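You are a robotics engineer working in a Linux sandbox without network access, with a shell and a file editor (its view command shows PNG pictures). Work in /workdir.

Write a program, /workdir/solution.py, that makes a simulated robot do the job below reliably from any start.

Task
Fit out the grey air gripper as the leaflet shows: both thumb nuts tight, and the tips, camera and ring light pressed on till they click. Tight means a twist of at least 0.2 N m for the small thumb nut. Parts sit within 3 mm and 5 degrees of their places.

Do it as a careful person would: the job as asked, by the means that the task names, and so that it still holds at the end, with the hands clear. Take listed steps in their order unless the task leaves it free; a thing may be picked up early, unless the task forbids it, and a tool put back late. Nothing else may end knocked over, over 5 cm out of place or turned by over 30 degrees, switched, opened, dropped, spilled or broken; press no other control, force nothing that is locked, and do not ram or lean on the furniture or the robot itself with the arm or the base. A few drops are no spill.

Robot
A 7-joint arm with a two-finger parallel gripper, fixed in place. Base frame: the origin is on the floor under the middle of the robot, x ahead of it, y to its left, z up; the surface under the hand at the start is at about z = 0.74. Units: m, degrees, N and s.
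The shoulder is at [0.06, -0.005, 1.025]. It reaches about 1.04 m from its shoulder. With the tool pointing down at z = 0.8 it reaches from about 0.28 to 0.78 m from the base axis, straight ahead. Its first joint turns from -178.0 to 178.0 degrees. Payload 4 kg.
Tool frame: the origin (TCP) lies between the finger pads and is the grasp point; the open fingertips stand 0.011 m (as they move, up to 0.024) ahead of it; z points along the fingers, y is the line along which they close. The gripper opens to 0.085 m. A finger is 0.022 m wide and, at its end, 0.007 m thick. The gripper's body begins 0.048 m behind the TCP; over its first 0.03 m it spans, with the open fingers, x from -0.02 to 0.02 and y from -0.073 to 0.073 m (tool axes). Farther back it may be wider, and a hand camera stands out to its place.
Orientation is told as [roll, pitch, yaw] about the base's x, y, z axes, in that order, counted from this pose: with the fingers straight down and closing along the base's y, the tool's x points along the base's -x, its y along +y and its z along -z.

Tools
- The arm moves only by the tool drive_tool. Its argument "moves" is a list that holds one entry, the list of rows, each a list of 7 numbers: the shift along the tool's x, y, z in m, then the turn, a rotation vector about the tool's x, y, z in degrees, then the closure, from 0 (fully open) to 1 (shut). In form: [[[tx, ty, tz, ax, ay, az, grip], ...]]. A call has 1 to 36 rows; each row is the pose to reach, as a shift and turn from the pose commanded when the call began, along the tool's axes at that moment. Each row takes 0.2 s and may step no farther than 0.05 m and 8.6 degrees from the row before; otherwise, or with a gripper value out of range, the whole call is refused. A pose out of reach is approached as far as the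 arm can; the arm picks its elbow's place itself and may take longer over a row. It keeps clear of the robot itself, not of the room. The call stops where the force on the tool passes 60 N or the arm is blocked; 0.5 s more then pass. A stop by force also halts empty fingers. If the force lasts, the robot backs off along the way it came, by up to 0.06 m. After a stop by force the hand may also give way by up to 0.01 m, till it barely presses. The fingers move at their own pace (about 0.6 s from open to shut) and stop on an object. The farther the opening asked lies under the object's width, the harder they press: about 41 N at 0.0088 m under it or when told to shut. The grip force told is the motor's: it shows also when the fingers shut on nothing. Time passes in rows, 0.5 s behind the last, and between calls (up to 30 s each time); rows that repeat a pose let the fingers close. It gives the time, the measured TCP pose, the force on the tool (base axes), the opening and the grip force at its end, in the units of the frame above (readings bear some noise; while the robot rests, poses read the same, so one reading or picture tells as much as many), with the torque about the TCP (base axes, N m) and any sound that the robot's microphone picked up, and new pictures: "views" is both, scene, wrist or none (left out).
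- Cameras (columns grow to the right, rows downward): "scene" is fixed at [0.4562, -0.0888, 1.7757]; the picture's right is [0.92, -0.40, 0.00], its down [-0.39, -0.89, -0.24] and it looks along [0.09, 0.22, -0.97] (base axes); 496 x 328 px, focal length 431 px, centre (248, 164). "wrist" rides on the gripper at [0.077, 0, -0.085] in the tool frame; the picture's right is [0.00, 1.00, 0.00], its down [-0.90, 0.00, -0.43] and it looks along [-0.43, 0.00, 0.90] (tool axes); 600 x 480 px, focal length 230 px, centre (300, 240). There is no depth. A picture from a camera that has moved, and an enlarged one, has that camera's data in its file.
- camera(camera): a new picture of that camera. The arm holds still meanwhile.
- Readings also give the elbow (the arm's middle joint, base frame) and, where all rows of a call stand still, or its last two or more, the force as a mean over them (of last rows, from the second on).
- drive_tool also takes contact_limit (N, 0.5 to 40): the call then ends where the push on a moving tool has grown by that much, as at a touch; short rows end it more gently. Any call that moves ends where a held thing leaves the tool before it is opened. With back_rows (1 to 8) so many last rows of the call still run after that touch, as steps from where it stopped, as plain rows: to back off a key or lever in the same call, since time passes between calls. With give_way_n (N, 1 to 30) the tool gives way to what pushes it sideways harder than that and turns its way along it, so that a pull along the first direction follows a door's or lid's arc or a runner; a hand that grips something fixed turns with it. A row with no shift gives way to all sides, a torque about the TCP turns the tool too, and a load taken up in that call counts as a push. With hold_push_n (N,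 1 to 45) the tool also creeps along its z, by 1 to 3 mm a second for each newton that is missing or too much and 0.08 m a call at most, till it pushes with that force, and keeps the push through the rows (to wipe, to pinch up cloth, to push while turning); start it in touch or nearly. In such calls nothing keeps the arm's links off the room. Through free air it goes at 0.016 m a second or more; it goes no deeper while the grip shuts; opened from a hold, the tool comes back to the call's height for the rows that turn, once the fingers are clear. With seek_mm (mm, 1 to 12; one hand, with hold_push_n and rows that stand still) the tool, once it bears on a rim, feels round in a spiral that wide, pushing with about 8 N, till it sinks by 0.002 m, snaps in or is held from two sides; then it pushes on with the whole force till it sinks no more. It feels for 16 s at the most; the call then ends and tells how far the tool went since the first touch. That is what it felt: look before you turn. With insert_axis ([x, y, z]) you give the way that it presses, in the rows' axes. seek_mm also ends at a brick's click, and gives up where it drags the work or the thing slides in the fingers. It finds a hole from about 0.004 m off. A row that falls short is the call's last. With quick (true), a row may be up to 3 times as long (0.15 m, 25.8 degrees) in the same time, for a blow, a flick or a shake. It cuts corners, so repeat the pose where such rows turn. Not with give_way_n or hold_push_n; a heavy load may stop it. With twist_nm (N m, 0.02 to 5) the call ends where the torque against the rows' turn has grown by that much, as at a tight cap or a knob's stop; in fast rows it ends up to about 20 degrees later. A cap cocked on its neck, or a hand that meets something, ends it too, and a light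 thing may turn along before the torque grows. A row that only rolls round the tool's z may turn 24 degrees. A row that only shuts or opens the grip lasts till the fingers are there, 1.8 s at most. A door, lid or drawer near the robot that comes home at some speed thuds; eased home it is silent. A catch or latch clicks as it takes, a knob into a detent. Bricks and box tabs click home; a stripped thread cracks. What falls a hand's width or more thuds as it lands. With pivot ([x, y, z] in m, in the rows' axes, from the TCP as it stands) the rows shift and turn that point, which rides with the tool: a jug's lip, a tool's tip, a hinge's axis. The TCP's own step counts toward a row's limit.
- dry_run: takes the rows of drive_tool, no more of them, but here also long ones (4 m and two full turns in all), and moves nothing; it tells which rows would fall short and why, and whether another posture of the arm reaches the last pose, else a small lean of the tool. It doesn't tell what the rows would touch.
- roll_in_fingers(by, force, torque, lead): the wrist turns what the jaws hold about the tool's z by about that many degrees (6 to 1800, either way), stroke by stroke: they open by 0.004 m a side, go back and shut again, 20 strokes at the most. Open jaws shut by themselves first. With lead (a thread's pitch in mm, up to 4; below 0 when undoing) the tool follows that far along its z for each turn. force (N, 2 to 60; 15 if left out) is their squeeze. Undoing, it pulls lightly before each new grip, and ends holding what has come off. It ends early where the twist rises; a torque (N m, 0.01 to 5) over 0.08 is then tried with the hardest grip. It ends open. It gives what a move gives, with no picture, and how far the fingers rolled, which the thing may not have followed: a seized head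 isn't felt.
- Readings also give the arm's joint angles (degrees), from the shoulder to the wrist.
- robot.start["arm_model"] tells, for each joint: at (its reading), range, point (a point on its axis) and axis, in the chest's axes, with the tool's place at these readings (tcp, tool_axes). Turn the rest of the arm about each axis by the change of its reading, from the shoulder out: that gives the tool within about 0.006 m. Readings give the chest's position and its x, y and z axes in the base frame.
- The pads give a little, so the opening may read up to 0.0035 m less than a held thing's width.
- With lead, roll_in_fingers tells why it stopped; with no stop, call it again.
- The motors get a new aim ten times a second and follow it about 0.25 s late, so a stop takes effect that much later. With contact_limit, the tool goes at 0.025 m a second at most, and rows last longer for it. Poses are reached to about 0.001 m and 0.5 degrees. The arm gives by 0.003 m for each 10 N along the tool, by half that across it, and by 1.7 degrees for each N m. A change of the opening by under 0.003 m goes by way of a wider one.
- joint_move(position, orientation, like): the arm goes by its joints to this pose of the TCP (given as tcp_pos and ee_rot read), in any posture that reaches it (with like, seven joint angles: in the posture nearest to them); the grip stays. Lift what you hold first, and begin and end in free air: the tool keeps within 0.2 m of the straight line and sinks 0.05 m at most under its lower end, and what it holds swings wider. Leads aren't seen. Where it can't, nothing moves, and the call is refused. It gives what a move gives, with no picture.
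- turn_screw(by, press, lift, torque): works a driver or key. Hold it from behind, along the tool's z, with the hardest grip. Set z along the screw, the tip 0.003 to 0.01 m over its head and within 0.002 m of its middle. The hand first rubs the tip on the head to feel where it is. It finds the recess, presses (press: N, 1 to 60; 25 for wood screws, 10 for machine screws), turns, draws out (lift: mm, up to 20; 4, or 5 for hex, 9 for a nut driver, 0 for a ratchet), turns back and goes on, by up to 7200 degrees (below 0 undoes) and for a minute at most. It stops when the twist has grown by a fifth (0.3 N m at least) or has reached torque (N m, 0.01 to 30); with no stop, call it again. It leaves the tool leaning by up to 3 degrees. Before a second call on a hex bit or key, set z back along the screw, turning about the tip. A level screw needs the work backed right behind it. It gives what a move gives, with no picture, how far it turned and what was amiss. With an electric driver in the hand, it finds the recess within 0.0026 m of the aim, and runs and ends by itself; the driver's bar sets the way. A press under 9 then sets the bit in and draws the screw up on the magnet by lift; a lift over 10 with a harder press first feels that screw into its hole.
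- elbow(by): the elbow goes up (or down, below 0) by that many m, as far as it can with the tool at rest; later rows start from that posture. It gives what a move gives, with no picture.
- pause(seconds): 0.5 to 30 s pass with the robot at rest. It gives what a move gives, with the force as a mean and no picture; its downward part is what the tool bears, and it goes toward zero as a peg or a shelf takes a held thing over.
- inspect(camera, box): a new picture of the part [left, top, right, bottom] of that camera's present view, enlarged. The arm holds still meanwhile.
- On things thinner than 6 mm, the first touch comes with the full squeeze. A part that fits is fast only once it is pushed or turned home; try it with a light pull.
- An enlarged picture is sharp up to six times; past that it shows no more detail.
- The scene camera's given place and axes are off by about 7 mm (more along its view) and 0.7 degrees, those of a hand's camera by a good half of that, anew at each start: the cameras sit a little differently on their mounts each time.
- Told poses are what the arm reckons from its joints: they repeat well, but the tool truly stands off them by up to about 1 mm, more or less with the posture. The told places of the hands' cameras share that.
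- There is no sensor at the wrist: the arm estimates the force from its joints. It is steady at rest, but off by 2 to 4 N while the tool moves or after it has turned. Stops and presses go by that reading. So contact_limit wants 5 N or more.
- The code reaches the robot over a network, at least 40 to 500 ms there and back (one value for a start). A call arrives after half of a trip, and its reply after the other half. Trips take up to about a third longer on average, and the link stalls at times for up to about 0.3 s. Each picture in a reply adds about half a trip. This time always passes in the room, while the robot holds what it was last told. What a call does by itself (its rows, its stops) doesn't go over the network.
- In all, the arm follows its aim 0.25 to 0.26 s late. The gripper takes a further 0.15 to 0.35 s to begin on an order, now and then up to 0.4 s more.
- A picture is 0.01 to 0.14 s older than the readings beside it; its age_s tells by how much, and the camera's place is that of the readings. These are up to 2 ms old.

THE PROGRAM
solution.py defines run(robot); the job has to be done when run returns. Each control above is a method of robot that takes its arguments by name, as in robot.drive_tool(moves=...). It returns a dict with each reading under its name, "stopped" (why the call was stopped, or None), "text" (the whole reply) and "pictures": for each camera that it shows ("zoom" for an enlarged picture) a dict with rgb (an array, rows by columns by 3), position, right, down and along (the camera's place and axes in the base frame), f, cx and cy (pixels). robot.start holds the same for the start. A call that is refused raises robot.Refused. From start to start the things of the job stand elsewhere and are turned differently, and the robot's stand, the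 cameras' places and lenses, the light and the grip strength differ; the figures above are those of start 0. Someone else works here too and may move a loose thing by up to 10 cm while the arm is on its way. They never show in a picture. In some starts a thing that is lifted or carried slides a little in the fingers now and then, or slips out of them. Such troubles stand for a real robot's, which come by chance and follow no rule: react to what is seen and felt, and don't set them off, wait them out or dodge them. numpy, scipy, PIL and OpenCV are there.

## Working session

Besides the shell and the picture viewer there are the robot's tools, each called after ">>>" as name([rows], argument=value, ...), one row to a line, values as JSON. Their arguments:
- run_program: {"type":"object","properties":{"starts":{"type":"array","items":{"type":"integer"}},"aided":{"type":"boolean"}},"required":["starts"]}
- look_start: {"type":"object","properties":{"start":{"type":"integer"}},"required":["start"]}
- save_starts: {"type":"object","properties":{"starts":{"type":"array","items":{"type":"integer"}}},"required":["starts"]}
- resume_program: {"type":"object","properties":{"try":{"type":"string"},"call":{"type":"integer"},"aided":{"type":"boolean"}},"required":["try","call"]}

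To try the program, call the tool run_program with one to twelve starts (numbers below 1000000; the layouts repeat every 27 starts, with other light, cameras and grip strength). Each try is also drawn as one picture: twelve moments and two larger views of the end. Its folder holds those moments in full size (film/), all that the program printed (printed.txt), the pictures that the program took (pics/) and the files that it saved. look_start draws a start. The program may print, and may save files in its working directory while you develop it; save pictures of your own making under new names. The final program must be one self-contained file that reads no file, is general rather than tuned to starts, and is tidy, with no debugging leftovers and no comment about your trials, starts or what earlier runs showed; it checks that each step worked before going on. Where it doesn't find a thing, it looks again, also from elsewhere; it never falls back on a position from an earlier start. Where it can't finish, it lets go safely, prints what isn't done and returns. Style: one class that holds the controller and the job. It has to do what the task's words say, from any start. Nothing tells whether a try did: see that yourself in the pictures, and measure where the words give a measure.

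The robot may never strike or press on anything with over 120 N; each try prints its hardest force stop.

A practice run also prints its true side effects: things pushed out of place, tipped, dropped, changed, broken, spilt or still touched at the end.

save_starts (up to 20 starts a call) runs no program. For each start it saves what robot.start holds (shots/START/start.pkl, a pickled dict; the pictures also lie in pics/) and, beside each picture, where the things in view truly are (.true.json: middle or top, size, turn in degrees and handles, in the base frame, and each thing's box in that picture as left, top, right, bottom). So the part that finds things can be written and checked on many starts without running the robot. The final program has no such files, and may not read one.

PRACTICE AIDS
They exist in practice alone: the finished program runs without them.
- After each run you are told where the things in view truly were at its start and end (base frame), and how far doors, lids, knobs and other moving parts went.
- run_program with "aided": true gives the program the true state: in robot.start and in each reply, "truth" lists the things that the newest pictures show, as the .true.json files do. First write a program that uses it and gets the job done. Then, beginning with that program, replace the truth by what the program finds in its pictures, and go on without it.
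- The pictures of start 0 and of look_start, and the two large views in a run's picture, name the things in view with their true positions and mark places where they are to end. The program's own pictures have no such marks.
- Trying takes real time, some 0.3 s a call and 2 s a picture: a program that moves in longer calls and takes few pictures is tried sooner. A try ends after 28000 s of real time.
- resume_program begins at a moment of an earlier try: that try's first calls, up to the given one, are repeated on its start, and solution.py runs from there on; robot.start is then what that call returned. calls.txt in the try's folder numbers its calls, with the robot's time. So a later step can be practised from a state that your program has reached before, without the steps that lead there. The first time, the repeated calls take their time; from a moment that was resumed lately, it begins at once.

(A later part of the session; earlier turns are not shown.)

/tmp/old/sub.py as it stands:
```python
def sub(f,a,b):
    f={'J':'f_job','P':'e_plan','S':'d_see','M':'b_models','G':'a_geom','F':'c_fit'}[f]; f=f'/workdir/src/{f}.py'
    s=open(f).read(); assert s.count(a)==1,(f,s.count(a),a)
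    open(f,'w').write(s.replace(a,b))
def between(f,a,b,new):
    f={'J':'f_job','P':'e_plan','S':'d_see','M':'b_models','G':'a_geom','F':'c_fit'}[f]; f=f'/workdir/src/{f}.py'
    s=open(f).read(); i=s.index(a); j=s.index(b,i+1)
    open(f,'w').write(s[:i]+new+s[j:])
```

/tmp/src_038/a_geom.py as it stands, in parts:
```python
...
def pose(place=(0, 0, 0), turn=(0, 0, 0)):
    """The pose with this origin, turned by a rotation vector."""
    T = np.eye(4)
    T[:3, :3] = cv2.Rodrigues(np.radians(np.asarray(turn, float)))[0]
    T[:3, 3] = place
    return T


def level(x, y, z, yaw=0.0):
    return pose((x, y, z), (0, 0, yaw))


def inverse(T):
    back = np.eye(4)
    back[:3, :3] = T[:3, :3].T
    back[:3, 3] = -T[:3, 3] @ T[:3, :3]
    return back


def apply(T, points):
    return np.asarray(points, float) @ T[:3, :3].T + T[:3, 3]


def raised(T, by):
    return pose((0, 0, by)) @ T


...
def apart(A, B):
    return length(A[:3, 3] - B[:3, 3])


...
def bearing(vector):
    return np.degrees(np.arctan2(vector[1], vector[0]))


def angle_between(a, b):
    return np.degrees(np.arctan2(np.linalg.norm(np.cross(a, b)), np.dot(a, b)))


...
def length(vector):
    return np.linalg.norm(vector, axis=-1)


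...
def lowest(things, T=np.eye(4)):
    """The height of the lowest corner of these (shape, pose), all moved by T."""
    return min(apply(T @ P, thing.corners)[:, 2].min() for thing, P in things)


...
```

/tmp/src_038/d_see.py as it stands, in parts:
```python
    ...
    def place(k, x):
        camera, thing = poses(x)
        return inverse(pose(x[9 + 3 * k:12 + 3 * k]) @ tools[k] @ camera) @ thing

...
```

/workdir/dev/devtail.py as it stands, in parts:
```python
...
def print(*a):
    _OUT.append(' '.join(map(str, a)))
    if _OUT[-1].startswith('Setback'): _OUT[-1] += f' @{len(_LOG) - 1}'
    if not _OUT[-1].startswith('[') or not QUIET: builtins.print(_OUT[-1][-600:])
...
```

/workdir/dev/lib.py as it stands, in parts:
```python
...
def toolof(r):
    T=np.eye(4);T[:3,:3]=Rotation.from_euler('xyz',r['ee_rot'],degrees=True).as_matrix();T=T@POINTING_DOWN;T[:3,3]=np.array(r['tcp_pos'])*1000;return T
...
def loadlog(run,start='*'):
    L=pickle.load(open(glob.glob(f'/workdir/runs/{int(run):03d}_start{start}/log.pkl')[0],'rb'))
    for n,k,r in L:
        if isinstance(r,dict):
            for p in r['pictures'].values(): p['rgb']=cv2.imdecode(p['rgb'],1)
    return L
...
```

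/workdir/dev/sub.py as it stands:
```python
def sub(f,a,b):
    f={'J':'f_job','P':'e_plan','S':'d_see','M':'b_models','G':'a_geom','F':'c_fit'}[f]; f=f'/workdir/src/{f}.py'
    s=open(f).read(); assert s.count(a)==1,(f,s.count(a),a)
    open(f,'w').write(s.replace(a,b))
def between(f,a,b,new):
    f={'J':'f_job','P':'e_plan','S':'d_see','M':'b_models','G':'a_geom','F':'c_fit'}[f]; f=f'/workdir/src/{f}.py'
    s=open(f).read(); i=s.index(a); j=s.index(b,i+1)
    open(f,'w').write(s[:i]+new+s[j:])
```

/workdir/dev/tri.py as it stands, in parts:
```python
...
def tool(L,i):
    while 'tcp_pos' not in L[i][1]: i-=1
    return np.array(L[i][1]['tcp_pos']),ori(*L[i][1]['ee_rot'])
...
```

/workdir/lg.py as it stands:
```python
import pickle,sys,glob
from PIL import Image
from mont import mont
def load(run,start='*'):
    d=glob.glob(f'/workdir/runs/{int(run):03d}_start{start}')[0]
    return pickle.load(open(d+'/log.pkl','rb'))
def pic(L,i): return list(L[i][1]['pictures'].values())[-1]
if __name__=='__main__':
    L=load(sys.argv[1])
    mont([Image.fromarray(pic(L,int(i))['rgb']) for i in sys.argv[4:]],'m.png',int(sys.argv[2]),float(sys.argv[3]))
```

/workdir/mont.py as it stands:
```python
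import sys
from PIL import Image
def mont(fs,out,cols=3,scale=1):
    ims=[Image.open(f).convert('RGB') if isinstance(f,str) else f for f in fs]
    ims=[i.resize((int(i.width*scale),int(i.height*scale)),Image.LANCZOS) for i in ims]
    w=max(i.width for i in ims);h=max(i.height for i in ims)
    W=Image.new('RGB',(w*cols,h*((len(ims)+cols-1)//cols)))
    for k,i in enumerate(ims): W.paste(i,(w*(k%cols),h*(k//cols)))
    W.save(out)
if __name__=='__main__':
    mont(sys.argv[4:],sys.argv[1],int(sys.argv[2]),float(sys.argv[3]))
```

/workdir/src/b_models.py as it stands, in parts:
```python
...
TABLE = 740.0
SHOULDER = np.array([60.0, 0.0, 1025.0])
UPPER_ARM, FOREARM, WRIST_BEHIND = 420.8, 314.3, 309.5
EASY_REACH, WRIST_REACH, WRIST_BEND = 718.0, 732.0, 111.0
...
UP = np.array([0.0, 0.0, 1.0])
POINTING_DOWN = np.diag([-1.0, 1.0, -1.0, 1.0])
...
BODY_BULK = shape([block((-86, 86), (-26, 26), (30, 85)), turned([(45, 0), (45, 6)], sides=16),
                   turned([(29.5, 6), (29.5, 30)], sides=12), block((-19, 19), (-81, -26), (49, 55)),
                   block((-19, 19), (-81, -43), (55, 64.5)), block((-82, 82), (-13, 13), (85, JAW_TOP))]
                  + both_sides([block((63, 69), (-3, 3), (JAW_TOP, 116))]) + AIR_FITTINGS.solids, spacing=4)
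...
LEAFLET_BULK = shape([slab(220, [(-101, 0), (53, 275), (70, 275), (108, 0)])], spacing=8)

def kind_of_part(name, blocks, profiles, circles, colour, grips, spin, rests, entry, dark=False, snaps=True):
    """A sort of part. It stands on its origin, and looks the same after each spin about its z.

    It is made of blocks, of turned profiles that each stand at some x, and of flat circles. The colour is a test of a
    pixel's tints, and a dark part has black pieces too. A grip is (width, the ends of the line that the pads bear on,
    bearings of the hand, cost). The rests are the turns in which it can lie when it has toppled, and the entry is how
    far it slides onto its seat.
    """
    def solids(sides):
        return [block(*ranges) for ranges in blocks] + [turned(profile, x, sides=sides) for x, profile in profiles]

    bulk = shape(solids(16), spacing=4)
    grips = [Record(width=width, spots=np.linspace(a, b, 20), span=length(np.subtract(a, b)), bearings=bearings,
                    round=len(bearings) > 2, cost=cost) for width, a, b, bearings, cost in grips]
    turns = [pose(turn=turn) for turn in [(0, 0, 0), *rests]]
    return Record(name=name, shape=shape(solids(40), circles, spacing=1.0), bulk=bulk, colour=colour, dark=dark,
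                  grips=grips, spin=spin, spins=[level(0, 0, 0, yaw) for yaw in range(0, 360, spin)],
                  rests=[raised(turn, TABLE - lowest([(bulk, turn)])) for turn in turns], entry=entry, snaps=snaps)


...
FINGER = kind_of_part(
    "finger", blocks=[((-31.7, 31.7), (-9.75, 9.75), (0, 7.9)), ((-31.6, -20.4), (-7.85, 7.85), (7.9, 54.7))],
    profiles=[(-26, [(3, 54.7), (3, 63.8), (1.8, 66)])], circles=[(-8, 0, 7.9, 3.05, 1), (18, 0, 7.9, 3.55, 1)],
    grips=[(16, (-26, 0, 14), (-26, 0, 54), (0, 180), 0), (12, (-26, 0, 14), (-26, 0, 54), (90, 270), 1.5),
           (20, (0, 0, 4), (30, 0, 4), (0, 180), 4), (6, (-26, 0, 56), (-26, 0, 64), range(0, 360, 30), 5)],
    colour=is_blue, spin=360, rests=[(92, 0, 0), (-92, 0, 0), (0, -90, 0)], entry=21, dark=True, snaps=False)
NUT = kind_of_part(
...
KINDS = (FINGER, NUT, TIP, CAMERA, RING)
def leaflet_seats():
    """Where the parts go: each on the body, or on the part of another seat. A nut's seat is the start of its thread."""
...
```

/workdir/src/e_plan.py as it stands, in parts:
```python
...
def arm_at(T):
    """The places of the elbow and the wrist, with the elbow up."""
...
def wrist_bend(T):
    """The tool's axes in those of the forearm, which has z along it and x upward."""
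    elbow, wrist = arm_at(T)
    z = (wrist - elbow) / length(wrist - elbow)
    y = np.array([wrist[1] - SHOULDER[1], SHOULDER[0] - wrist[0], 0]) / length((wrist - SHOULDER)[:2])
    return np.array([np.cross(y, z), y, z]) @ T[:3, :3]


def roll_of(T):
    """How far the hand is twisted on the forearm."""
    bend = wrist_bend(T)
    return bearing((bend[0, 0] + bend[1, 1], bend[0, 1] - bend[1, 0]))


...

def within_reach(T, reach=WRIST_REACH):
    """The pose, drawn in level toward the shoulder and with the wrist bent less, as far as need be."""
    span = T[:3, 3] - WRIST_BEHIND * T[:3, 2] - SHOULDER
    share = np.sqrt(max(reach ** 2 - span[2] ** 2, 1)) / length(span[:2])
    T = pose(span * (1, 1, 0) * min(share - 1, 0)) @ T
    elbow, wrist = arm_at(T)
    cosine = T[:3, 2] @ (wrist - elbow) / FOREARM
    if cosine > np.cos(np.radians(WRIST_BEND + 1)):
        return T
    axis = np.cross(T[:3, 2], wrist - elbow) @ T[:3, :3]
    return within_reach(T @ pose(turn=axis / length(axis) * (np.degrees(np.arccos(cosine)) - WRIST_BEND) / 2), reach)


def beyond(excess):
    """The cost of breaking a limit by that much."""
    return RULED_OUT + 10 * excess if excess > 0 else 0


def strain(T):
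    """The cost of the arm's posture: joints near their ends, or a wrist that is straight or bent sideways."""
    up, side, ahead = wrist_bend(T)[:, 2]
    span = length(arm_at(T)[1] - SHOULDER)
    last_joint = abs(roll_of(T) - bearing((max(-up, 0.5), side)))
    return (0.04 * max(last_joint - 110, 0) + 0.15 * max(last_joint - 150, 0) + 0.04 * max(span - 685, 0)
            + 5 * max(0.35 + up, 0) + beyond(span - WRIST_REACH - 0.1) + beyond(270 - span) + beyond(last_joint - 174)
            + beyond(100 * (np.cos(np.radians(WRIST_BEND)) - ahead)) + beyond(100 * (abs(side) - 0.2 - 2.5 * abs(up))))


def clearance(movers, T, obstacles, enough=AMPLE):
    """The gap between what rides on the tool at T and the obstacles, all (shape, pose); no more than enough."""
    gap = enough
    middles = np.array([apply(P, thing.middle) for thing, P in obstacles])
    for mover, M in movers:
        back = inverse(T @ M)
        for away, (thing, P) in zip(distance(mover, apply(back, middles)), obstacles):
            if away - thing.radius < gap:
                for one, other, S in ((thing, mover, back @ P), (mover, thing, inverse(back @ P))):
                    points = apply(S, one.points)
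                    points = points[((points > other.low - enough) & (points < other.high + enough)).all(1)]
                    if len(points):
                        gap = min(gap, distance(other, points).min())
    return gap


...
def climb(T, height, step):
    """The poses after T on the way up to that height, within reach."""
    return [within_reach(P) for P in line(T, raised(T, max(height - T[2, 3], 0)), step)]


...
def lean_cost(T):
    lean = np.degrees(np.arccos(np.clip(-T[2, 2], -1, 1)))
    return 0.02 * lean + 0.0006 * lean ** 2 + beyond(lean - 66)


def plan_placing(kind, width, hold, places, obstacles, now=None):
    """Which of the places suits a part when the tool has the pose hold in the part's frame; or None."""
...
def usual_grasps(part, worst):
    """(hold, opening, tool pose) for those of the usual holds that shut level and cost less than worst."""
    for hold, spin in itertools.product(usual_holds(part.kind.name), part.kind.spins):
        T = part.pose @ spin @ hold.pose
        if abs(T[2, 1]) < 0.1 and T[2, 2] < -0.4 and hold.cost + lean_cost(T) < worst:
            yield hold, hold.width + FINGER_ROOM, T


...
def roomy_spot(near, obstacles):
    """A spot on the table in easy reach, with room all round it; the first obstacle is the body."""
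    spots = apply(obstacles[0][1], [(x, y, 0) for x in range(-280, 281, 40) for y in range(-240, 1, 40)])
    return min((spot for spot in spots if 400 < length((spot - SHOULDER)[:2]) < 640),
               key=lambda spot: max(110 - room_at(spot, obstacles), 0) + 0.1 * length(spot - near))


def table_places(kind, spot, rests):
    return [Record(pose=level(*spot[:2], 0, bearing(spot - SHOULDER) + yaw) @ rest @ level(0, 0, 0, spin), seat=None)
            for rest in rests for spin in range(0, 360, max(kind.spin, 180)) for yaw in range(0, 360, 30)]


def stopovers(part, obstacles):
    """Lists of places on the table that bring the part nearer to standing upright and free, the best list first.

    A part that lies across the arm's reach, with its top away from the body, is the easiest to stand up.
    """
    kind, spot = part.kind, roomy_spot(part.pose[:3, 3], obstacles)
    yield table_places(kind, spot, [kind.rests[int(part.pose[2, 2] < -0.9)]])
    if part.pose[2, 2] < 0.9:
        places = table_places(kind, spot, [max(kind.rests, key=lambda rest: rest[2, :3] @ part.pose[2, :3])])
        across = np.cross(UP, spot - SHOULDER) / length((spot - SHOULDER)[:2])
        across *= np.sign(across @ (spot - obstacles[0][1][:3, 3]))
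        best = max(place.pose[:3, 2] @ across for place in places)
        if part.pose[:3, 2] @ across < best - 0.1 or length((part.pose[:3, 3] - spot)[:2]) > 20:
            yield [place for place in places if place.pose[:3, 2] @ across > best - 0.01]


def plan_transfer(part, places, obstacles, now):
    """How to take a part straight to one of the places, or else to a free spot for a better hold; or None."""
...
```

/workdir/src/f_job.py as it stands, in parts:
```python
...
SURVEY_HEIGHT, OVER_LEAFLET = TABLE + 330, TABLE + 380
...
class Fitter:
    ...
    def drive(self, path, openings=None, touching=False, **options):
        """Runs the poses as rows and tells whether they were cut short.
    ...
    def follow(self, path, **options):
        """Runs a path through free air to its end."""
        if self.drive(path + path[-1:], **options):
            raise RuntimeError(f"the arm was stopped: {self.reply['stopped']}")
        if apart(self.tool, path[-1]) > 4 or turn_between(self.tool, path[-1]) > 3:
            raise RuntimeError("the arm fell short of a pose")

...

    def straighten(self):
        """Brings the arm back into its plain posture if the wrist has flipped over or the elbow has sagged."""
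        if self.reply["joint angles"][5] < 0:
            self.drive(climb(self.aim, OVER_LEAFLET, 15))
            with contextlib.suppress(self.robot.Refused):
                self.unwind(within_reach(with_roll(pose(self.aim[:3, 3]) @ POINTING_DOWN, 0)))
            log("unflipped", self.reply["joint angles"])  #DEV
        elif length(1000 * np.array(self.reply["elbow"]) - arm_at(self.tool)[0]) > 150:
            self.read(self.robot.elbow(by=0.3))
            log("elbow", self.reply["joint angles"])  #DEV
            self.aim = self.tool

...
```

```bash
cd /workdir; sed -n '1,104p;137,301p' src/d_see.py
```

```text
# ---------------------------------------------------------------------------- finding things in pictures


def make_view(picture, camera, screens=()):
    """A picture with its camera's pose and what screens it: (shape, pose in the camera's frame)."""
    rgb = np.ascontiguousarray(picture["rgb"])
    return Record(rgb=rgb, smooth=cv2.GaussianBlur(rgb.astype(np.float32), (0, 0), 0.8), f=picture["f"],
                  centre=np.array([picture["cx"], picture["cy"]]) - 0.5, camera=camera, screens=list(screens))


def told_camera(picture):
    T = np.eye(4)
    T[:3, :3] = Rotation.from_matrix(np.c_[picture["right"], picture["down"], picture["along"]]).as_matrix()
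    T[:3, 3] = 1000 * np.asarray(picture["position"])
    return T


def pixel_of(view, points):
    return project(view, apply(inverse(view.camera), points))


def point_at(view, pixel, height):
    """Where the pixel's ray meets the level plane of that height."""
    ray = view.camera[:3, :3] @ np.r_[(np.asarray(pixel) - view.centre) / view.f, 1]
    return view.camera[:3, 3] + ray * (height - view.camera[2, 3]) / min(ray[2], -1e-3)


def paint(canvas, view, solids, T, value=1, origin=(0, 0)):
    """Fills in the outlines of convex solids that have the pose T in the camera's frame."""
    for piece in solids:
        points = apply(T, piece)
        front, behind = points[points[:, 2] > 10], points[points[:, 2] <= 10, None]
        if len(front):
            cuts = front + (behind - front) * (10 - front[:, 2:]) / (behind - front)[..., 2:]
            points = np.vstack([front, cuts.reshape(-1, 3)])
            outline = cv2.convexHull(np.round((project(view, points) - origin) * 8).astype(np.int32))
            cv2.fillConvexPoly(canvas, outline, value, shift=3)
    return canvas


def covered(view, things, grow=0):
    """The mask of the pixels under these (shape, pose in the camera's frame)."""
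    canvas = np.zeros(view.rgb.shape[:2], np.uint8)
    for thing, T in things:
        paint(canvas, view, thing.solids, T)
    return cv2.dilate(canvas, np.ones((2 * grow + 1,) * 2, np.uint8)) > 0


def table_colour(view):
    """The colour of the table, which is the large warm surface in a wide picture."""
    pixels = view.smooth[::3, ::3].reshape(-1, 3)
    pixels = pixels[pixels.mean(1) > 60]
    warmth = np.log((pixels[:, 0] + 1) / (pixels[:, 2] + 1))
    return np.median(pixels[np.abs(warmth - np.percentile(warmth, 85)) < 0.05], axis=0)


def tints(view, table):
    """For each pixel, as logarithms against the table: red over green, blue over green, brightness."""
    red, green, blue = np.moveaxis(np.log(view.smooth / table + 0.03), 2, 0)
    return red - green, blue - green, (red + green + blue) / 3


def plan_view(view, values, xs, ys, height):
    """The picture's values laid out on a level grid."""
    grid = np.stack([*np.meshgrid(xs, ys), np.full((len(ys), len(xs)), height)], axis=-1)
    return cv2.remap(values.astype(np.float32), pixel_of(view, grid).astype(np.float32), None, cv2.INTER_LINEAR)


def find_large_thing(views, colour, thing, surround, heights, around, radius, yaws, widest=None, cell=5.0):
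    """The pose on the table at which the shape best covers pixels of that colour, and its surround none.

    Both are compared with the pictures in slices at these heights. Regions over the widest size don't count.
    """
    xs, ys = (np.arange(c - radius, c + radius, cell) for c in around[:2])
    layers = np.zeros((len(heights), len(ys), len(xs)), np.float32)
    for view in views:
        votes = np.where(colour(*tints(view, table_colour(view))), 1.0, -1.0) * ~covered(view, view.screens, 4)
        for layer, z in zip(layers, heights):
            plan = plan_view(view, votes, xs, ys, TABLE + z)
            if widest and z:
                disc = cv2.getStructuringElement(cv2.MORPH_ELLIPSE, (int(widest / cell),) * 2)
                plan[(cv2.morphologyEx((plan >= 0).astype(np.uint8), cv2.MORPH_OPEN, disc) > 0) & (plan > 0)] = 0
            layer += plan
    half = int(length(surround.corners[:, :2]).max() / cell) + 1
    flat = np.array([(x, y, 0) for y in range(-half, half + 1) for x in range(-half, half + 1)]) * cell
    inside, outside = (np.array([(distance(solid, flat + (0, 0, z)) < cell / 2).reshape(2 * half + 1, -1)
                                 for z in heights]) for solid in (thing, surround))
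    best = (-np.inf, None)
    for yaw in yaws:
        spin = cv2.getRotationMatrix2D((half, half), -float(yaw), 1)
        score = sum(cv2.filter2D(layer, -1, cv2.warpAffine(kernel, spin, kernel.shape), borderType=cv2.BORDER_CONSTANT)
                    for layer, kernel in zip(layers, inside / inside.sum() - outside / outside.sum()))
        row, column = np.unravel_index(score.argmax(), score.shape)
        if score[row, column] > best[0]:
            best = (score[row, column], level(xs[column], ys[row], TABLE, yaw))
    return best[1]


def seen_from(view, things):
    """These (shape, pose) in the camera's frame, with the view's own screens."""
    back = inverse(view.camera)
    return view.screens + [(thing, back @ T) for thing, T in things]

def part_masks(view, table, kind, others):
    """The pixels that may show the part, and those that would show it if it were there."""
    tint, screened = tints(view, table), covered(view, seen_from(view, others), 1)
    mask = (colour_mask(kind, tint) & ~screened) | (kind.colour(*tint) & (kind is not RING))
    return mask, mask | ~screened


def blobs(mask):
    """(area, centre) of the mask's patches, the largest first."""
    _, _, stats, centres = cv2.connectedComponentsWithStats(
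        cv2.morphologyEx(mask.view(np.uint8), cv2.MORPH_OPEN, np.ones((3, 3), np.uint8)))
    return sorted(zip(stats[1:, cv2.CC_STAT_AREA], centres[1:]), key=first, reverse=True)


def match_outline(view, thing, T, mask, open_to_view, slack):
    """How well the thing's outline can be laid on the mask by a shift of up to slack, and that shift in pixels."""
    seen = inverse(view.camera) @ T
    pixels = project(view, apply(seen, thing.corners))
    scale = view.f / max(apply(seen, thing.middle)[2], 50)
    rim, slack = int(5 * scale) + 2, int(slack * scale) + 1
    low = np.floor(pixels.min(0)) - rim
    size = np.minimum(np.ceil(pixels.max(0)) + rim - low + 1, 900).astype(int)
    inside = paint(np.zeros(size[::-1], np.float32), view, thing.solids, seen, origin=low)
    around = cv2.dilate(inside, np.ones((2 * rim + 1,) * 2, np.uint8)) - inside

    def count(where, stamp):
        window = cv2.warpAffine(where.view(np.uint8), np.c_[np.eye(2), slack - low], tuple(size + 2 * slack))
        return cv2.matchTemplate(window.astype(np.float32), stamp, cv2.TM_CCORR)

    due = 0.8 * count(open_to_view, inside) + 0.2 * inside.sum()
    score = count(mask, inside) / (due + count(mask, around) + 1)
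    row, column = np.unravel_index(score.argmax(), score.shape)
    return score[row, column], np.array([column, row]) - slack


def rest_on_table(view, kind, pixel, mask, open_to_view, fixed):
    """How a part that shows about this pixel rests on the table, with a score for the match."""
    def matches(rest):
        middle = apply(rest, kind.bulk.middle)
        for yaw in range(0, kind.spin if abs(rest[2, 2]) > 0.9 else 360, ANY_SPIN):
            centred = level(0, 0, 0, yaw) @ level(*-middle[:2], 0) @ rest
            T = level(*point_at(view, pixel, middle[2])[:2], 0) @ centred
            score, shift = match_outline(view, kind.bulk, T, mask, open_to_view, 0.7 * kind.bulk.radius)
            yield (score - 0.1 * (rest is not kind.rests[0]),
                   level(*point_at(view, pixel + shift, middle[2])[:2], 0) @ centred)

    guesses = sorted((guess for rest in kind.rests for guess in heapq.nlargest(4, matches(rest), key=first)),
                     key=first, reverse=True)
    best = Record(kind=kind, pose=guesses[0][1], score=0.0, stray=False, rivals=[T for _, T in guesses])
    for score, guess in guesses:
        if score > max(0.45, best.score):
            T, share = refine([view], kind.shape, guess, (3, 3, 0, 0, 0, 10), (4, 3, 2, 2), fixed)
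            if score * share > best.score:
                best.pose, best.score = T, score * share
                best.dev = (round(float(score), 2), round(float(share), 2))  #DEV
    return best


def spot_parts(view, table, body, fixed):
    """The loose parts that a wide picture shows on the table; the fixed things are (shape, pose)."""
    tint, found = tints(view, table), []
    screened = covered(view, seen_from(view, fixed), 2)
    fittings = covered(view, seen_from(view, [(AIR_FITTINGS, body)]), 2)
    others = covered(view, seen_from(view, [(thing, T) for thing, T in fixed if thing is not BODY_BULK]), 2)
    for kind in KINDS:
        seeds = kind.colour(*tint) & ~(screened if kind is RING else others | (fittings & (kind is FINGER)))
        mask = seeds | (colour_mask(kind, tint) & ~screened)
        open_to_view = mask | ~screened
        if kind is CAMERA:
            seeds = mask & (cv2.dilate(seeds.view(np.uint8), np.ones((21, 21), np.uint8)) > 0)
        for area, centre in blobs(seeds):
            place = point_at(view, centre, TABLE + kind.bulk.middle[2])
            size = (kind.bulk.radius * view.f / apply(inverse(view.camera), place)[2]) ** 2
            if not max(12, 0.1 * size) < area < 5 * size or length(place - SHOULDER) > 1040:
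                continue
            part = rest_on_table(view, kind, centre, mask, open_to_view, fixed)
            if part.score > 0.27 and all(apart(other.pose, part.pose) > 14 for other in found if other.kind is kind):
                found.append(part)
        screened |= covered(view, seen_from(view, [(part.kind.bulk, part.pose) for part in found]), 2)
    return found


def is_missing(view, table, part, others):
    """Whether the picture shows the part's place well, and the part isn't there."""
    kind, points = part.kind, apply(inverse(view.camera) @ part.pose, part.kind.bulk.points)
    in_sight = (in_picture(view, project(view, points)) & (points[:, 2] > 30) & (length(points) < 500)
                & ~behind(seen_from(view, others), (0, 0, 0), points, -0.6))
    return (in_sight.mean() > 0.6
            and match_outline(view, kind.bulk, part.pose, *part_masks(view, table, kind, others), 3)[0] < 0.3)


def settle(views, thing, guesses, spread, reaches, others=(), frame=None):
    """The best of the fits that start from these guesses."""
    return max((refine(views, thing, T, spread, reaches, others, frame) for T in guesses), key=lambda fit: fit[1])


def evidence(view, thing, T, share, others):
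    """How much speaks for a fit: the edges in sight that were found, less those that weren't."""
    in_sight = visible_edges(view, thing, inverse(view.camera) @ T, seen_from(view, others))
    return (2 * share - 1) * thing.weights[in_sight].sum()


def stray_points(views, table, kind, lookalikes):
    """Points at which three or more pictures show the part's colour outside the lookalikes, the likeliest first."""
    rays = [(view.camera[:3, 3], point_at(view, centre, TABLE) - view.camera[:3, 3]) for view in views for _, centre
            in blobs(kind.colour(*tints(view, table)) & ~covered(view, seen_from(view, lookalikes), 2))[:6]]
    eyes, ways = np.reshape(rays, (-1, 2, 3)).transpose(1, 0, 2)
    across = np.eye(3) - ways[:, None] * ways[:, :, None] / length(ways)[:, None, None] ** 2

    def meeting(index):
        return np.linalg.solve(across[index].sum(0), np.einsum("nij,nj->i", across[index], eyes[index]))

    found = []
    for pair in map(list, itertools.combinations(range(len(rays)), 2)):
        if angle_between(*ways[pair]) > 12 and -8 < meeting(pair)[2] - TABLE < 190:
            close = length(np.einsum("nij,nj->ni", across, meeting(pair) - eyes)) < 0.35 * kind.bulk.radius + 2
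            if close.sum() >= 3 and close[pair].all():
                found.append((close.sum(), meeting(close)))
    return [point for _, point in sorted(found, key=first, reverse=True)]


def stray_poses(views, table, kind, point, others):
    """The poses about this point, turned any way, in which the part's outline best fits the pictures."""
    masks = [part_masks(view, table, kind, others) for view in views]
    axes = np.vstack([view.camera[:3, :2].T * view.f / apply(inverse(view.camera), point)[2] for view in views])
    guesses = []
    for turn in Rotation.random(100 + 8 * kind.spin, 0).as_rotvec(degrees=True):
        T = pose(point, turn) @ pose(-kind.bulk.middle)
        scores, shifts = zip(*(match_outline(view, kind.bulk, T, *mask, 0.5 * kind.bulk.radius + 5)
                               for view, mask in zip(views, masks)))
        shift = np.linalg.lstsq(axes, np.ravel(shifts), rcond=None)[0]
        guesses.append((np.mean(scores) - 0.01 * length(axes @ shift - np.ravel(shifts)), pose(shift) @ T))
    return [T for _, T in heapq.nlargest(10, guesses, key=first)]


def calibrate(views, mount, body):
    """The camera's mount and the body's pose from close pictures all round it, and the shares of edges found."""
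    tools = [view.camera @ inverse(mount) for view in views]
    guesses = [body @ pose((x, y, 0)) for x, y in ((0, 0), (0, 12), (0, -12), (12, 0), (-12, 0))]
    seen = [settle([view], BODY, guesses, (10, 10, 5, 0, 0, 2), (12, 8, 5, 3, 2, 1.5))[0] for view in views]
    rows = np.vstack([np.c_[np.eye(3)[:, :2], -tool[:3, :3]] for tool in tools])
    start = np.zeros(9 + 3 * len(views))
    start[:5] = np.linalg.lstsq(rows, np.ravel([T[:3, 3] - body[:3, 3] for T in seen]), rcond=None)[0]

    def poses(x):
        return pose(x[2:5]) @ mount @ pose(turn=x[5:8]), pose((*x[:2], 0)) @ body @ level(0, 0, 0, x[8])

    def place(k, x):
        camera, thing = poses(x)
        return inverse(pose(x[9 + 3 * k:12 + 3 * k]) @ tools[k] @ camera) @ thing

    sightings = [(view, BODY, functools.partial(place, k), view.screens) for k, view in enumerate(views)]
    spread = [20, 20, 8, 8, 8, 1, 1, 1, 3] + [0.2] * 3 * len(views)
    x, shares = fit_edges(sightings, spread, (4, 3, 2, 1.5, 1, 1), start)
    return *poses(x), shares


def find_leaflet(views, body):
    """The pose of the leaflet on its easel, and the share of its edges that was found."""
    yaw = bearing(body[:, 0])
    T = find_large_thing(views, is_paper, LEAFLET_FACE, LEAFLET_SURROUND, heights=(0, 15, 35, 70, 110, 150),
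                         around=apply(body, (0, 250, 0)), radius=650, yaws=yaw + np.arange(-48, 49, 3), cell=8.0)
    return refine(views[1:], LEAFLET_FACE, T, (20, 20, 0, 0, 0, 4), (20, 14, 10, 6, 4), [(BODY_BULK, body)])
```

```bash
cd /workdir/dev && export OMP_NUM_THREADS=1 OPENBLAS_NUM_THREADS=1 && python - <<'E'
from lib import *
for run,s,a,b in ((41,204,207,235),(41,210,128,138),(41,205,288,297),(41,213,100,107)):
  L=loadlog(run,s); print(s)
  for i in range(a,b):
    n,k,r=L[i]
    if 'tcp_pos' in r:
        T=toolof(r); w=arm_at(T)[1]-SHOULDER
        print(i,n,len(k.get('moves',[[]])[0]),r['tcp_pos'],'wrist r %.0f z %.0f b %.0f roll %.0f'%(length(w[:2]),w[2],bearing(w),roll_of(T)),r['joint angles'],[l[:150] for l in r['text'].split('\n') if l.startswith(('out','row','stop'))])
E
```

```text
204
207 drive_tool 3 [0.6002, -0.0324, 0.901] wrist r 531 z 183 b 0 roll -72 [25.5, 42.8, 45.4, 82.6, -25.4, 63.4, -53.7] []
208 drive_tool 1 [0.6002, -0.0324, 0.901] wrist r 531 z 183 b 0 roll -72 [25.5, 42.8, 45.4, 82.6, -25.4, 63.4, -53.7] []
209 drive_tool 1 [0.6002, -0.0324, 0.901] wrist r 531 z 183 b 0 roll -72 [25.5, 42.8, 45.4, 82.6, -25.4, 63.4, -53.7] []
210 drive_tool 8 [0.6001, -0.0325, 0.9907] wrist r 530 z 273 b 0 roll -71 [25.5, 37.6, 47.3, 73.6, -21.2, 76.0, -56.4] []
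211 drive_tool 3 [0.5994, -0.029, 1.02] wrist r 540 z 304 b -3 roll -71 [19.1, 37.0, 44.2, 66.8, -24.9, 85.3, -53.0] []
212 drive_tool 1 [0.5993, -0.0289, 1.0196] wrist r 541 z 304 b -3 roll -71 [19.1, 37.1, 44.2, 66.9, -24.9, 85.3, -53.0] []
214 drive_tool 21 [0.5146, -0.0935, 1.0195] wrist r 465 z 304 b -12 roll 96 [-4.6, 22.7, 10.7, 83.1, -4.1, 74.9, 99.6] []
215 drive_tool 4 [0.5003, -0.1035, 1.02] wrist r 451 z 304 b -13 roll 120 [-9.4, 20.7, 5.8, 85.7, -2.2, 73.5, 122.5] []
217 drive_tool 12 [0.6572, -0.1028, 1.0192] wrist r 608 z 304 b -10 roll 40 [-2.0, 44.7, 21.7, 45.8, -15.1, 91.9, 47.7] []
219 drive_tool 12 [0.6575, -0.0973, 1.0205] wrist r 605 z 305 b -9 roll -40 [4.3, 45.8, 37.3, 47.1, -25.8, 93.1, -27.2] []
221 drive_tool 13 [0.5027, -0.0971, 1.0202] wrist r 453 z 305 b -12 roll -121 [27.2, 30.3, 64.2, 86.6, -27.4, 80.4, -94.3] []
223 drive_tool 11 [0.5988, 0.1844, 1.0206] wrist r 570 z 305 b 19 roll -90 [38.4, 41.3, 44.1, 58.7, -27.1, 89.2, -73.5] []
225 drive_tool 9 [0.348, 0.1521, 1.02] wrist r 324 z 304 b 28 roll -60 [63.5, 4.2, 38.9, 108.1, -2.8, 68.4, -56.1] []
227 drive_tool 9 [0.296, -0.0975, 1.0193] wrist r 255 z 304 b -23 roll -0 [51.7, -15.9, 60.0, 118.0, 14.4, 70.7, -20.1] []
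229 drive_tool 9 [0.3464, -0.3503, 1.0198] wrist r 453 z 304 b -51 roll 61 [83.7, -41.0, 99.6, 86.8, 40.4, 86.2, 25.4] []
231 elbow 0 [0.3463, -0.3501, 1.0201] wrist r 453 z 305 b -51 roll 61 [105.1, -22.9, 148.8, 86.2, 12.2, 74.3, 52.1] ['out of reach, approached as far as the arm can: row 1']
232 drive_tool 9 [0.5892, -0.378, 1.02] wrist r 651 z 304 b -35 roll 90 [135.2, -56.4, 142.7, 26.0, 31.2, 102.0, 83.7] []
234 drive_tool 21 [0.6189, 0.2122, 1.0216] wrist r 598 z 306 b 21 roll 14 [175.5, -61.7, 90.0, 50.3, 67.3, 107.5, -14.7] ['out of reach, approached as far as the arm can: row 18 (row 18: joint 1 at its end (1 is at the shoulder); short by 0.035 m and 1.0 degrees)']
210
128 drive_tool 23 [0.6889, 0.1595, 1.0226] wrist r 648 z 307 b 14 roll 0 [23.9, 55.7, 47.0, 27.0, -38.2, 104.0, 10.4] []
130 drive_tool 14 [0.6461, -0.2813, 1.0202] wrist r 651 z 305 b -26 roll 0 [-16.1, 56.9, 51.1, 25.7, -42.6, 105.6, 11.0] []
131 drive_tool 2 [0.6461, -0.2813, 1.0204] wrist r 651 z 305 b -26 roll -0 [-16.0, 56.9, 51.1, 25.7, -42.6, 105.6, 10.5] []
133 drive_tool 13 [0.3789, -0.5683, 1.0194] wrist r 652 z 304 b -61 roll -0 [-50.6, 57.6, 55.3, 25.4, -46.4, 106.2, 11.4] []
135 drive_tool 1 [0.3788, -0.5683, 1.0203] wrist r 652 z 305 b -61 roll 0 [-50.6, 57.5, 55.3, 25.4, -46.4, 106.2, 11.4] []
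136 drive_tool 30 [0.6179, 0.4252, 1.0161] wrist r 665 z 298 b 38 roll -12 [43.0, 59.9, 39.6, 15.9, -34.2, 100.6, -8.2] []
137 drive_tool 1 [0.6181, 0.4249, 1.0163] wrist r 665 z 298 b 38 roll -12 [43.0, 59.8, 39.6, 16.0, -34.2, 100.6, -8.2] []
205
289 drive_tool 9 [0.6492, -0.1835, 1.02] wrist r 618 z 304 b -17 roll 90 [-7.4, 47.4, 30.2, 42.0, -21.7, 94.7, 100.2] []
291 drive_tool 21 [0.481, 0.4955, 1.0185] wrist r 649 z 303 b 50 roll 0 [56.4, 54.3, 31.1, 27.1, -25.1, 101.3, 7.2] []
293 drive_tool 13 [0.1208, 0.6476, 1.0217] wrist r 650 z 306 b 85 roll -0 [89.9, 54.6, 26.4, 25.3, -21.7, 102.2, 5.6] []
295 drive_tool 23 [0.7047, 0.1119, 1.0204] wrist r 656 z 305 b 10 roll 0 [16.6, 57.2, 40.6, 21.6, -34.5, 105.9, 8.0] []
296 drive_tool 1 [0.7046, 0.1121, 1.0204] wrist r 656 z 305 b 10 roll 0 [16.7, 57.1, 40.6, 21.8, -34.5, 105.7, 8.1] []
213
101 drive_tool 12 [-0.0643, -0.4687, 0.7696] wrist r 557 z -45 b -129 roll 104 [-158.9, 82.5, -67.4, 80.7, 26.9, 63.9, 94.7] []
102 drive_tool 3 [-0.0643, -0.469, 0.7654] wrist r 555 z -48 b -129 roll 105 [-159.0, 82.7, -67.2, 81.1, 27.3, 63.1, 94.9] []
103 drive_tool 1 [-0.0642, -0.4689, 0.7653] wrist r 555 z -48 b -129 roll 105 [-159.0, 82.7, -67.2, 81.1, 27.3, 63.1, 94.9] []
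104 drive_tool 7 [-0.0634, -0.4685, 0.7998] wrist r 554 z -15 b -129 roll 103 [-159.4, 79.5, -68.6, 81.7, 25.0, 64.8, 93.1] []
105 elbow 0 [-0.0633, -0.4685, 0.7997] wrist r 554 z -14 b -129 roll 103 [-131.1, 57.4, -3.9, 83.1, -39.0, 71.3, 142.5] ['out of reach, approached as far as the arm can: row 1']
106 drive_tool 15 [0.0027, -0.4791, 0.8772] wrist r 536 z 71 b -73 roll 84 [-52.6, 50.8, 35.8, 87.4, 17.2, 64.4, 62.4] []
```

```bash
cd /workdir/dev && export OMP_NUM_THREADS=1 OPENBLAS_NUM_THREADS=1 && cp -r ../src /tmp/src_041 && (python state.py /tmp/src_041 41 213 107 133 171 191 258 > /tmp/s1 2>&1; python state.py /tmp/src_041 41 205 225 >> /tmp/s1 2>&1 ) & 
cd /workdir/dev && export OMP_NUM_THREADS=1 OPENBLAS_NUM_THREADS=1 && sleep 1 && cat state.py && python - <<'E'
from sub import *
between('P','def within_reach(','    elbow, wrist = arm_at(T)\n    cosine','''def within_reach(T, reach=WRIST_REACH):
    """The pose, shifted level toward the shoulder or away from it, and with the wrist bent less, as far as need be."""
    span = T[:3, 3] - WRIST_BEHIND * T[:3, 2] - SHOULDER
    out = np.clip(length(span[:2]), nearest_wrist(span[2]), np.sqrt(max(reach ** 2 - span[2] ** 2, 1)))
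    T = pose(span * (1, 1, 0) * (out / length(span[:2]) - 1)) @ T
''')
sub('P','def within_reach(','''def nearest_wrist(height):
    """How near to the arm's first axis the wrist may come at this height, with the upper arm leaning forward."""
    return 270 + 0.3 * height


def within_reach(''')
between('P','def strain(T):','def clearance(','''def strain(T):
    """The cost of the arm's posture: joints near their ends, or a wrist that is straight or bent sideways."""
    up, side, ahead = wrist_bend(T)[:, 2]
    span = arm_at(T)[1] - SHOULDER
    last_joint = abs(roll_of(T) - bearing((max(-up, 0.5), side)))
    excesses = (length(span) - WRIST_REACH - 0.1, nearest_wrist(span[2]) - length(span[:2]) - 0.1, last_joint - 174,
                100 * (np.cos(np.radians(WRIST_BEND)) - ahead), 100 * (abs(side) - 0.2 - 2.5 * abs(up)))
    return (0.04 * max(last_joint - 110, 0) + 0.15 * max(last_joint - 150, 0) + 0.04 * max(length(span) - 685, 0)
            + 5 * max(0.35 + up, 0) + sum(map(beyond, excesses)))


''')
sub('P','beyond(lean - 66)','beyond(lean - 76)')
sub('P','T[2, 2] < -0.4 and','T[2, 2] < 0 and')
between('J','    def straighten(self):','            self.drive(climb(self.aim, OVER_LEAFLET','''    def straighten(self):
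        """Brings the arm back into its plain posture if shoulder or wrist has flipped over, or the elbow has sagged."""
        if min(self.reply["joint angles"][1::4]) < 0:
''')
sub('J','apart(self.tool, path[-1]) > 4','apart(self.tool, path[-1]) > 6')
E
cat > t3.py <<'E'
from lib import *
rng=np.random.default_rng(0); worst=0
for k in range(20000):
    T=pose((rng.uniform(-300,1000),rng.uniform(-900,900),rng.uniform(740,1300)),Rotation.random(random_state=k).as_rotvec(degrees=True))
    if T[2,2]>0.1: continue
    try:
        P=within_reach(T); assert np.isfinite(P).all()
    except Exception as e: print(T[:3,3],T[:3,2],type(e))
# hull faces of the finger
H=ConvexHull(FINGER.bulk.corners); A={}
for s,e in zip(H.simplices,H.equations):
    p=FINGER.bulk.corners[s]; A[tuple(e[:3].round(2))]=A.get(tuple(e[:3].round(2)),0)+length(np.cross(p[1]-p[0],p[2]-p[0]))/2
print(sorted(((round(a),[float(x) for x in n]) for n,a in A.items()),reverse=True)[:9])
E
python t3.py
```

```text
# replays a logged run with the *given* sources up to a call and pickles the Fitter's state
import sys,glob,pickle
src,RUN,start=sys.argv[1:4]; stops=sorted(map(int,sys.argv[4:]))
from lib import *
for f in sorted(glob.glob(src+'/[a-z]_*.py')): exec(compile(open(f).read(),f,'exec'))
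def log(*a): pass
STOP_AFTER=None
L=loadlog(RUN,start)
class Replay:
    class Refused(Exception): pass
    def __init__(s): s.i=0; s.start=L[0][2]
    def __getattr__(s,n):
        def f(**k):
            s.i+=1
            if s.i in stops:
                d=dict(body=F.body,leaflet=F.leaflet,mount=F.mount,table=F.table,tool=F.tool,width=F.width,held=F.held and (F.held.kind.name,F.held.width,F.held.pose),
                       loose=[(p.kind.name,p.pose,p.score) for p in F.loose],seats=[(x.pose,x.fast) for x in F.seats])
                pickle.dump(d,open(f'/tmp/state_{RUN}_{start}_{s.i}.pkl','wb'))
                if s.i==stops[-1]: sys.exit()
            assert L[s.i][0]==n,(s.i,L[s.i][0],n)
            if isinstance(L[s.i][2],str): raise s.Refused(L[s.i][2])
            return L[s.i][2]
        return f
if 'TEST DROP' in open(glob.glob(f'/workdir/runs/{int(RUN):03d}_start{start}/out.txt')[0]).read(): exec(open('x_drop.py').read())
F=Fitter(Replay()); F.work()
[(1747, [-0.0, 1.0, 0.04]), (1747, [0.0, -1.0, 0.04]), (1236, [-0.0, -0.0, -1.0]), (978, [-1.0, -0.0, -0.0]), (786, [0.72, -0.0, 0.69]), (501, [0.0, 1.0, -0.0]), (501, [0.0, -1.0, 0.0]), (293, [0.49, 0.66, 0.57]), (293, [0.49, -0.66, 0.57])]
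```

```bash
cd /workdir/dev && export OMP_NUM_THREADS=1 OPENBLAS_NUM_THREADS=1 && python - <<'E'
from sub import *
sub('M','''    colour=is_blue, spin=360, rests=[(92, 0, 0), (-92, 0, 0), (0, -90, 0)], entry=21, dark=True, snaps=False)''','''    colour=is_blue, spin=360, rests=[(92, 0, 0), (-92, 0, 0), (0, -90, 0), (0, 134, 0)], entry=21, dark=True,
    snaps=False)''')
E
cat > t_lying.py <<'E'
from lib import *
K={k.name:k for k in KINDS}
out=pickle.load(open('layouts2.pkl','rb'))
kind,r,seed,n=K[sys.argv[1]],int(sys.argv[2]),int(sys.argv[3]),int(sys.argv[4]); rng=np.random.default_rng(seed)
for _ in range(n):
    i=rng.integers(27); B,Lf,ps=out[i]; seats=leaflet_seats()
    for s in seats:
        if KINDS.index(s.kind)<KINDS.index(kind): s.pose=(s.host.pose if s.host else B)@s.local
    obs=[(BODY_BULK,B),(LEAFLET_BULK,Lf)]+[(s.kind.bulk,s.pose) for s in seats if s.pose is not None]+[(K[n].bulk,T) for n,T in ps if KINDS.index(K[n])>KINDS.index(kind)]
    places=[Record(seat=s,pose=(s.host.pose if s.host else B)@s.local@sp) for s in seats if s.kind is kind for sp in kind.spins]
    while True:
        T=level(*apply(B,(rng.uniform(-250,250),rng.uniform(-280,100),0))[:2],0,rng.uniform(0,360))@kind.rests[r]
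        if clearance([(kind.bulk,np.eye(4))],T,obs)>0.5: break
    part=Record(kind=kind,pose=T); now=B@level(0,0,250,-90)@POINTING_DOWN; print(i,(inverse(B)@T)[:2,3].round(),end=': ')
    for k in range(4):
        t=time.time(); p=plan_transfer(part,places,obs,now)
        if not p: print('NONE',end=''); break
        q=plan_placing(kind,p.hold.width,p.hold.pose,p.places,obs,p.tool)
        print('[%.0fs cost %.0f w%d lean %.0f>%.0f tilt %.0f]'%(time.time()-t,p.cost,p.hold.width,angle_between(p.tool[:3,2],-UP),angle_between(q.tool[:3,2],-UP),angle_between(q.place.pose[:3,2],UP)),end=' ')
        if p.places is places: break
        part.pose=q.place.pose
    print(flush=True)
E
python t_lying.py finger 4 0 10; cat /tmp/s1
```

```text
22 [-115. -264.]: [2s cost 0 w16 lean 1>1 tilt 134] NONE
17 [157.  67.]: [1s cost 2 w16 lean 1>1 tilt 134] NONE
26 [22. 75.]: [2s cost 2 w16 lean 1>1 tilt 134] NONE
19 [-249.   46.]: [1s cost 2 w16 lean 16>16 tilt 134] NONE
20 [-100. -119.]: [1s cost 0 w16 lean 1>1 tilt 134] NONE
19 [-188.  -25.]: [2s cost 1 w16 lean 1>1 tilt 134] NONE
6 [-58.  99.]: [2s cost 1 w16 lean 1>1 tilt 134] NONE
16 [ 93. -33.]: [3s cost 2 w16 lean 1>1 tilt 134] NONE
19 [-182.   -6.]: [2s cost 0 w16 lean 1>1 tilt 134] NONE
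10 [ 217. -144.]: [1s cost 0 w16 lean 1>1 tilt 134] NONE
```

```bash
cd /workdir/dev && export OMP_NUM_THREADS=1 OPENBLAS_NUM_THREADS=1 && python - <<'E'
from sub import *
sub('P','beyond(lean - 76)','beyond(lean - 66)')
sub('P','T[2, 2] < 0 and','T[2, 2] < -0.4 and')
sub('M','''    turns = [pose(turn=turn) for turn in [(0, 0, 0), *rests]]
''','')
sub('M','''rests=[raised(turn, TABLE - lowest([(bulk, turn)])) for turn in turns], entry''','''rests=[on_table(bulk, turn) for turn in [(0, 0, 0), *rests]], entry''')
sub('M','''def kind_of_part(''','''def on_table(thing, turn):
    """The pose in which a thing that is turned so touches the table."""
    return raised(pose(turn=turn), TABLE - lowest([(thing, pose(turn=turn))]))


def kind_of_part(''')
between('P','    A part that lies across the arm','    if part.pose[2, 2] < 0.9:\n        places','''    One hold rights a part by little more than a quarter turn: it is then left on its side, or to tip back on its foot.
    A part that lies across the arm's reach, with its top away from the body, is the easiest to stand up.
    """
    kind, spot, tilt = part.kind, roomy_spot(part.pose[:3, 3], obstacles), angle_between(part.pose[:3, 2], UP)
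    yield table_places(kind, spot, [on_table(kind.bulk, (0, 90 if tilt > 155 else max(tilt - 105, 0), 0))])
''')
sub('P','    if part.pose[2, 2] < 0.9:\n        places','    if tilt > 25:\n        places')
E
python t_lying.py finger 4 0 8; cat /tmp/s1; ls /tmp/state_41*
```

```text
22 [-115. -264.]: [2s cost 9 w16 lean 44>61 tilt 29] [0s cost 2 w16 lean 22>7 tilt 0] 
17 [157.  67.]: [1s cost 2 w16 lean 1>1 tilt 134] [1s cost 8 w16 lean 44>61 tilt 29] [0s cost 1 w16 lean 22>7 tilt 0] 
26 [22. 75.]: [2s cost 2 w16 lean 1>1 tilt 134] [1s cost 8 w16 lean 44>61 tilt 29] [0s cost 2 w16 lean 22>7 tilt 0] 
19 [-249.   46.]: [1s cost 2 w16 lean 16>16 tilt 134] [2s cost 8 w16 lean 44>61 tilt 29] [0s cost 1 w16 lean 22>7 tilt 0] 
20 [-100. -119.]: [1s cost 0 w16 lean 1>1 tilt 134] [1s cost 9 w16 lean 44>61 tilt 29] [0s cost 2 w16 lean 14>15 tilt 0] 
19 [-188.  -25.]: [19s cost 1 w16 lean 1>1 tilt 134] [1s cost 8 w16 lean 44>61 tilt 29] [0s cost 1 w16 lean 22>7 tilt 0] 
6 [-58.  99.]: [1s cost 1 w16 lean 1>1 tilt 134] [1s cost 7 w16 lean 44>61 tilt 29] [0s cost 1 w16 lean 22>7 tilt 0] 
16 [ 93. -33.]: [3s cost 9 w16 lean 44>61 tilt 29] [0s cost 2 w16 lean 22>7 tilt 0] 
/tmp/state_41_213_107.pkl
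/tmp/state_41_213_133.pkl
```

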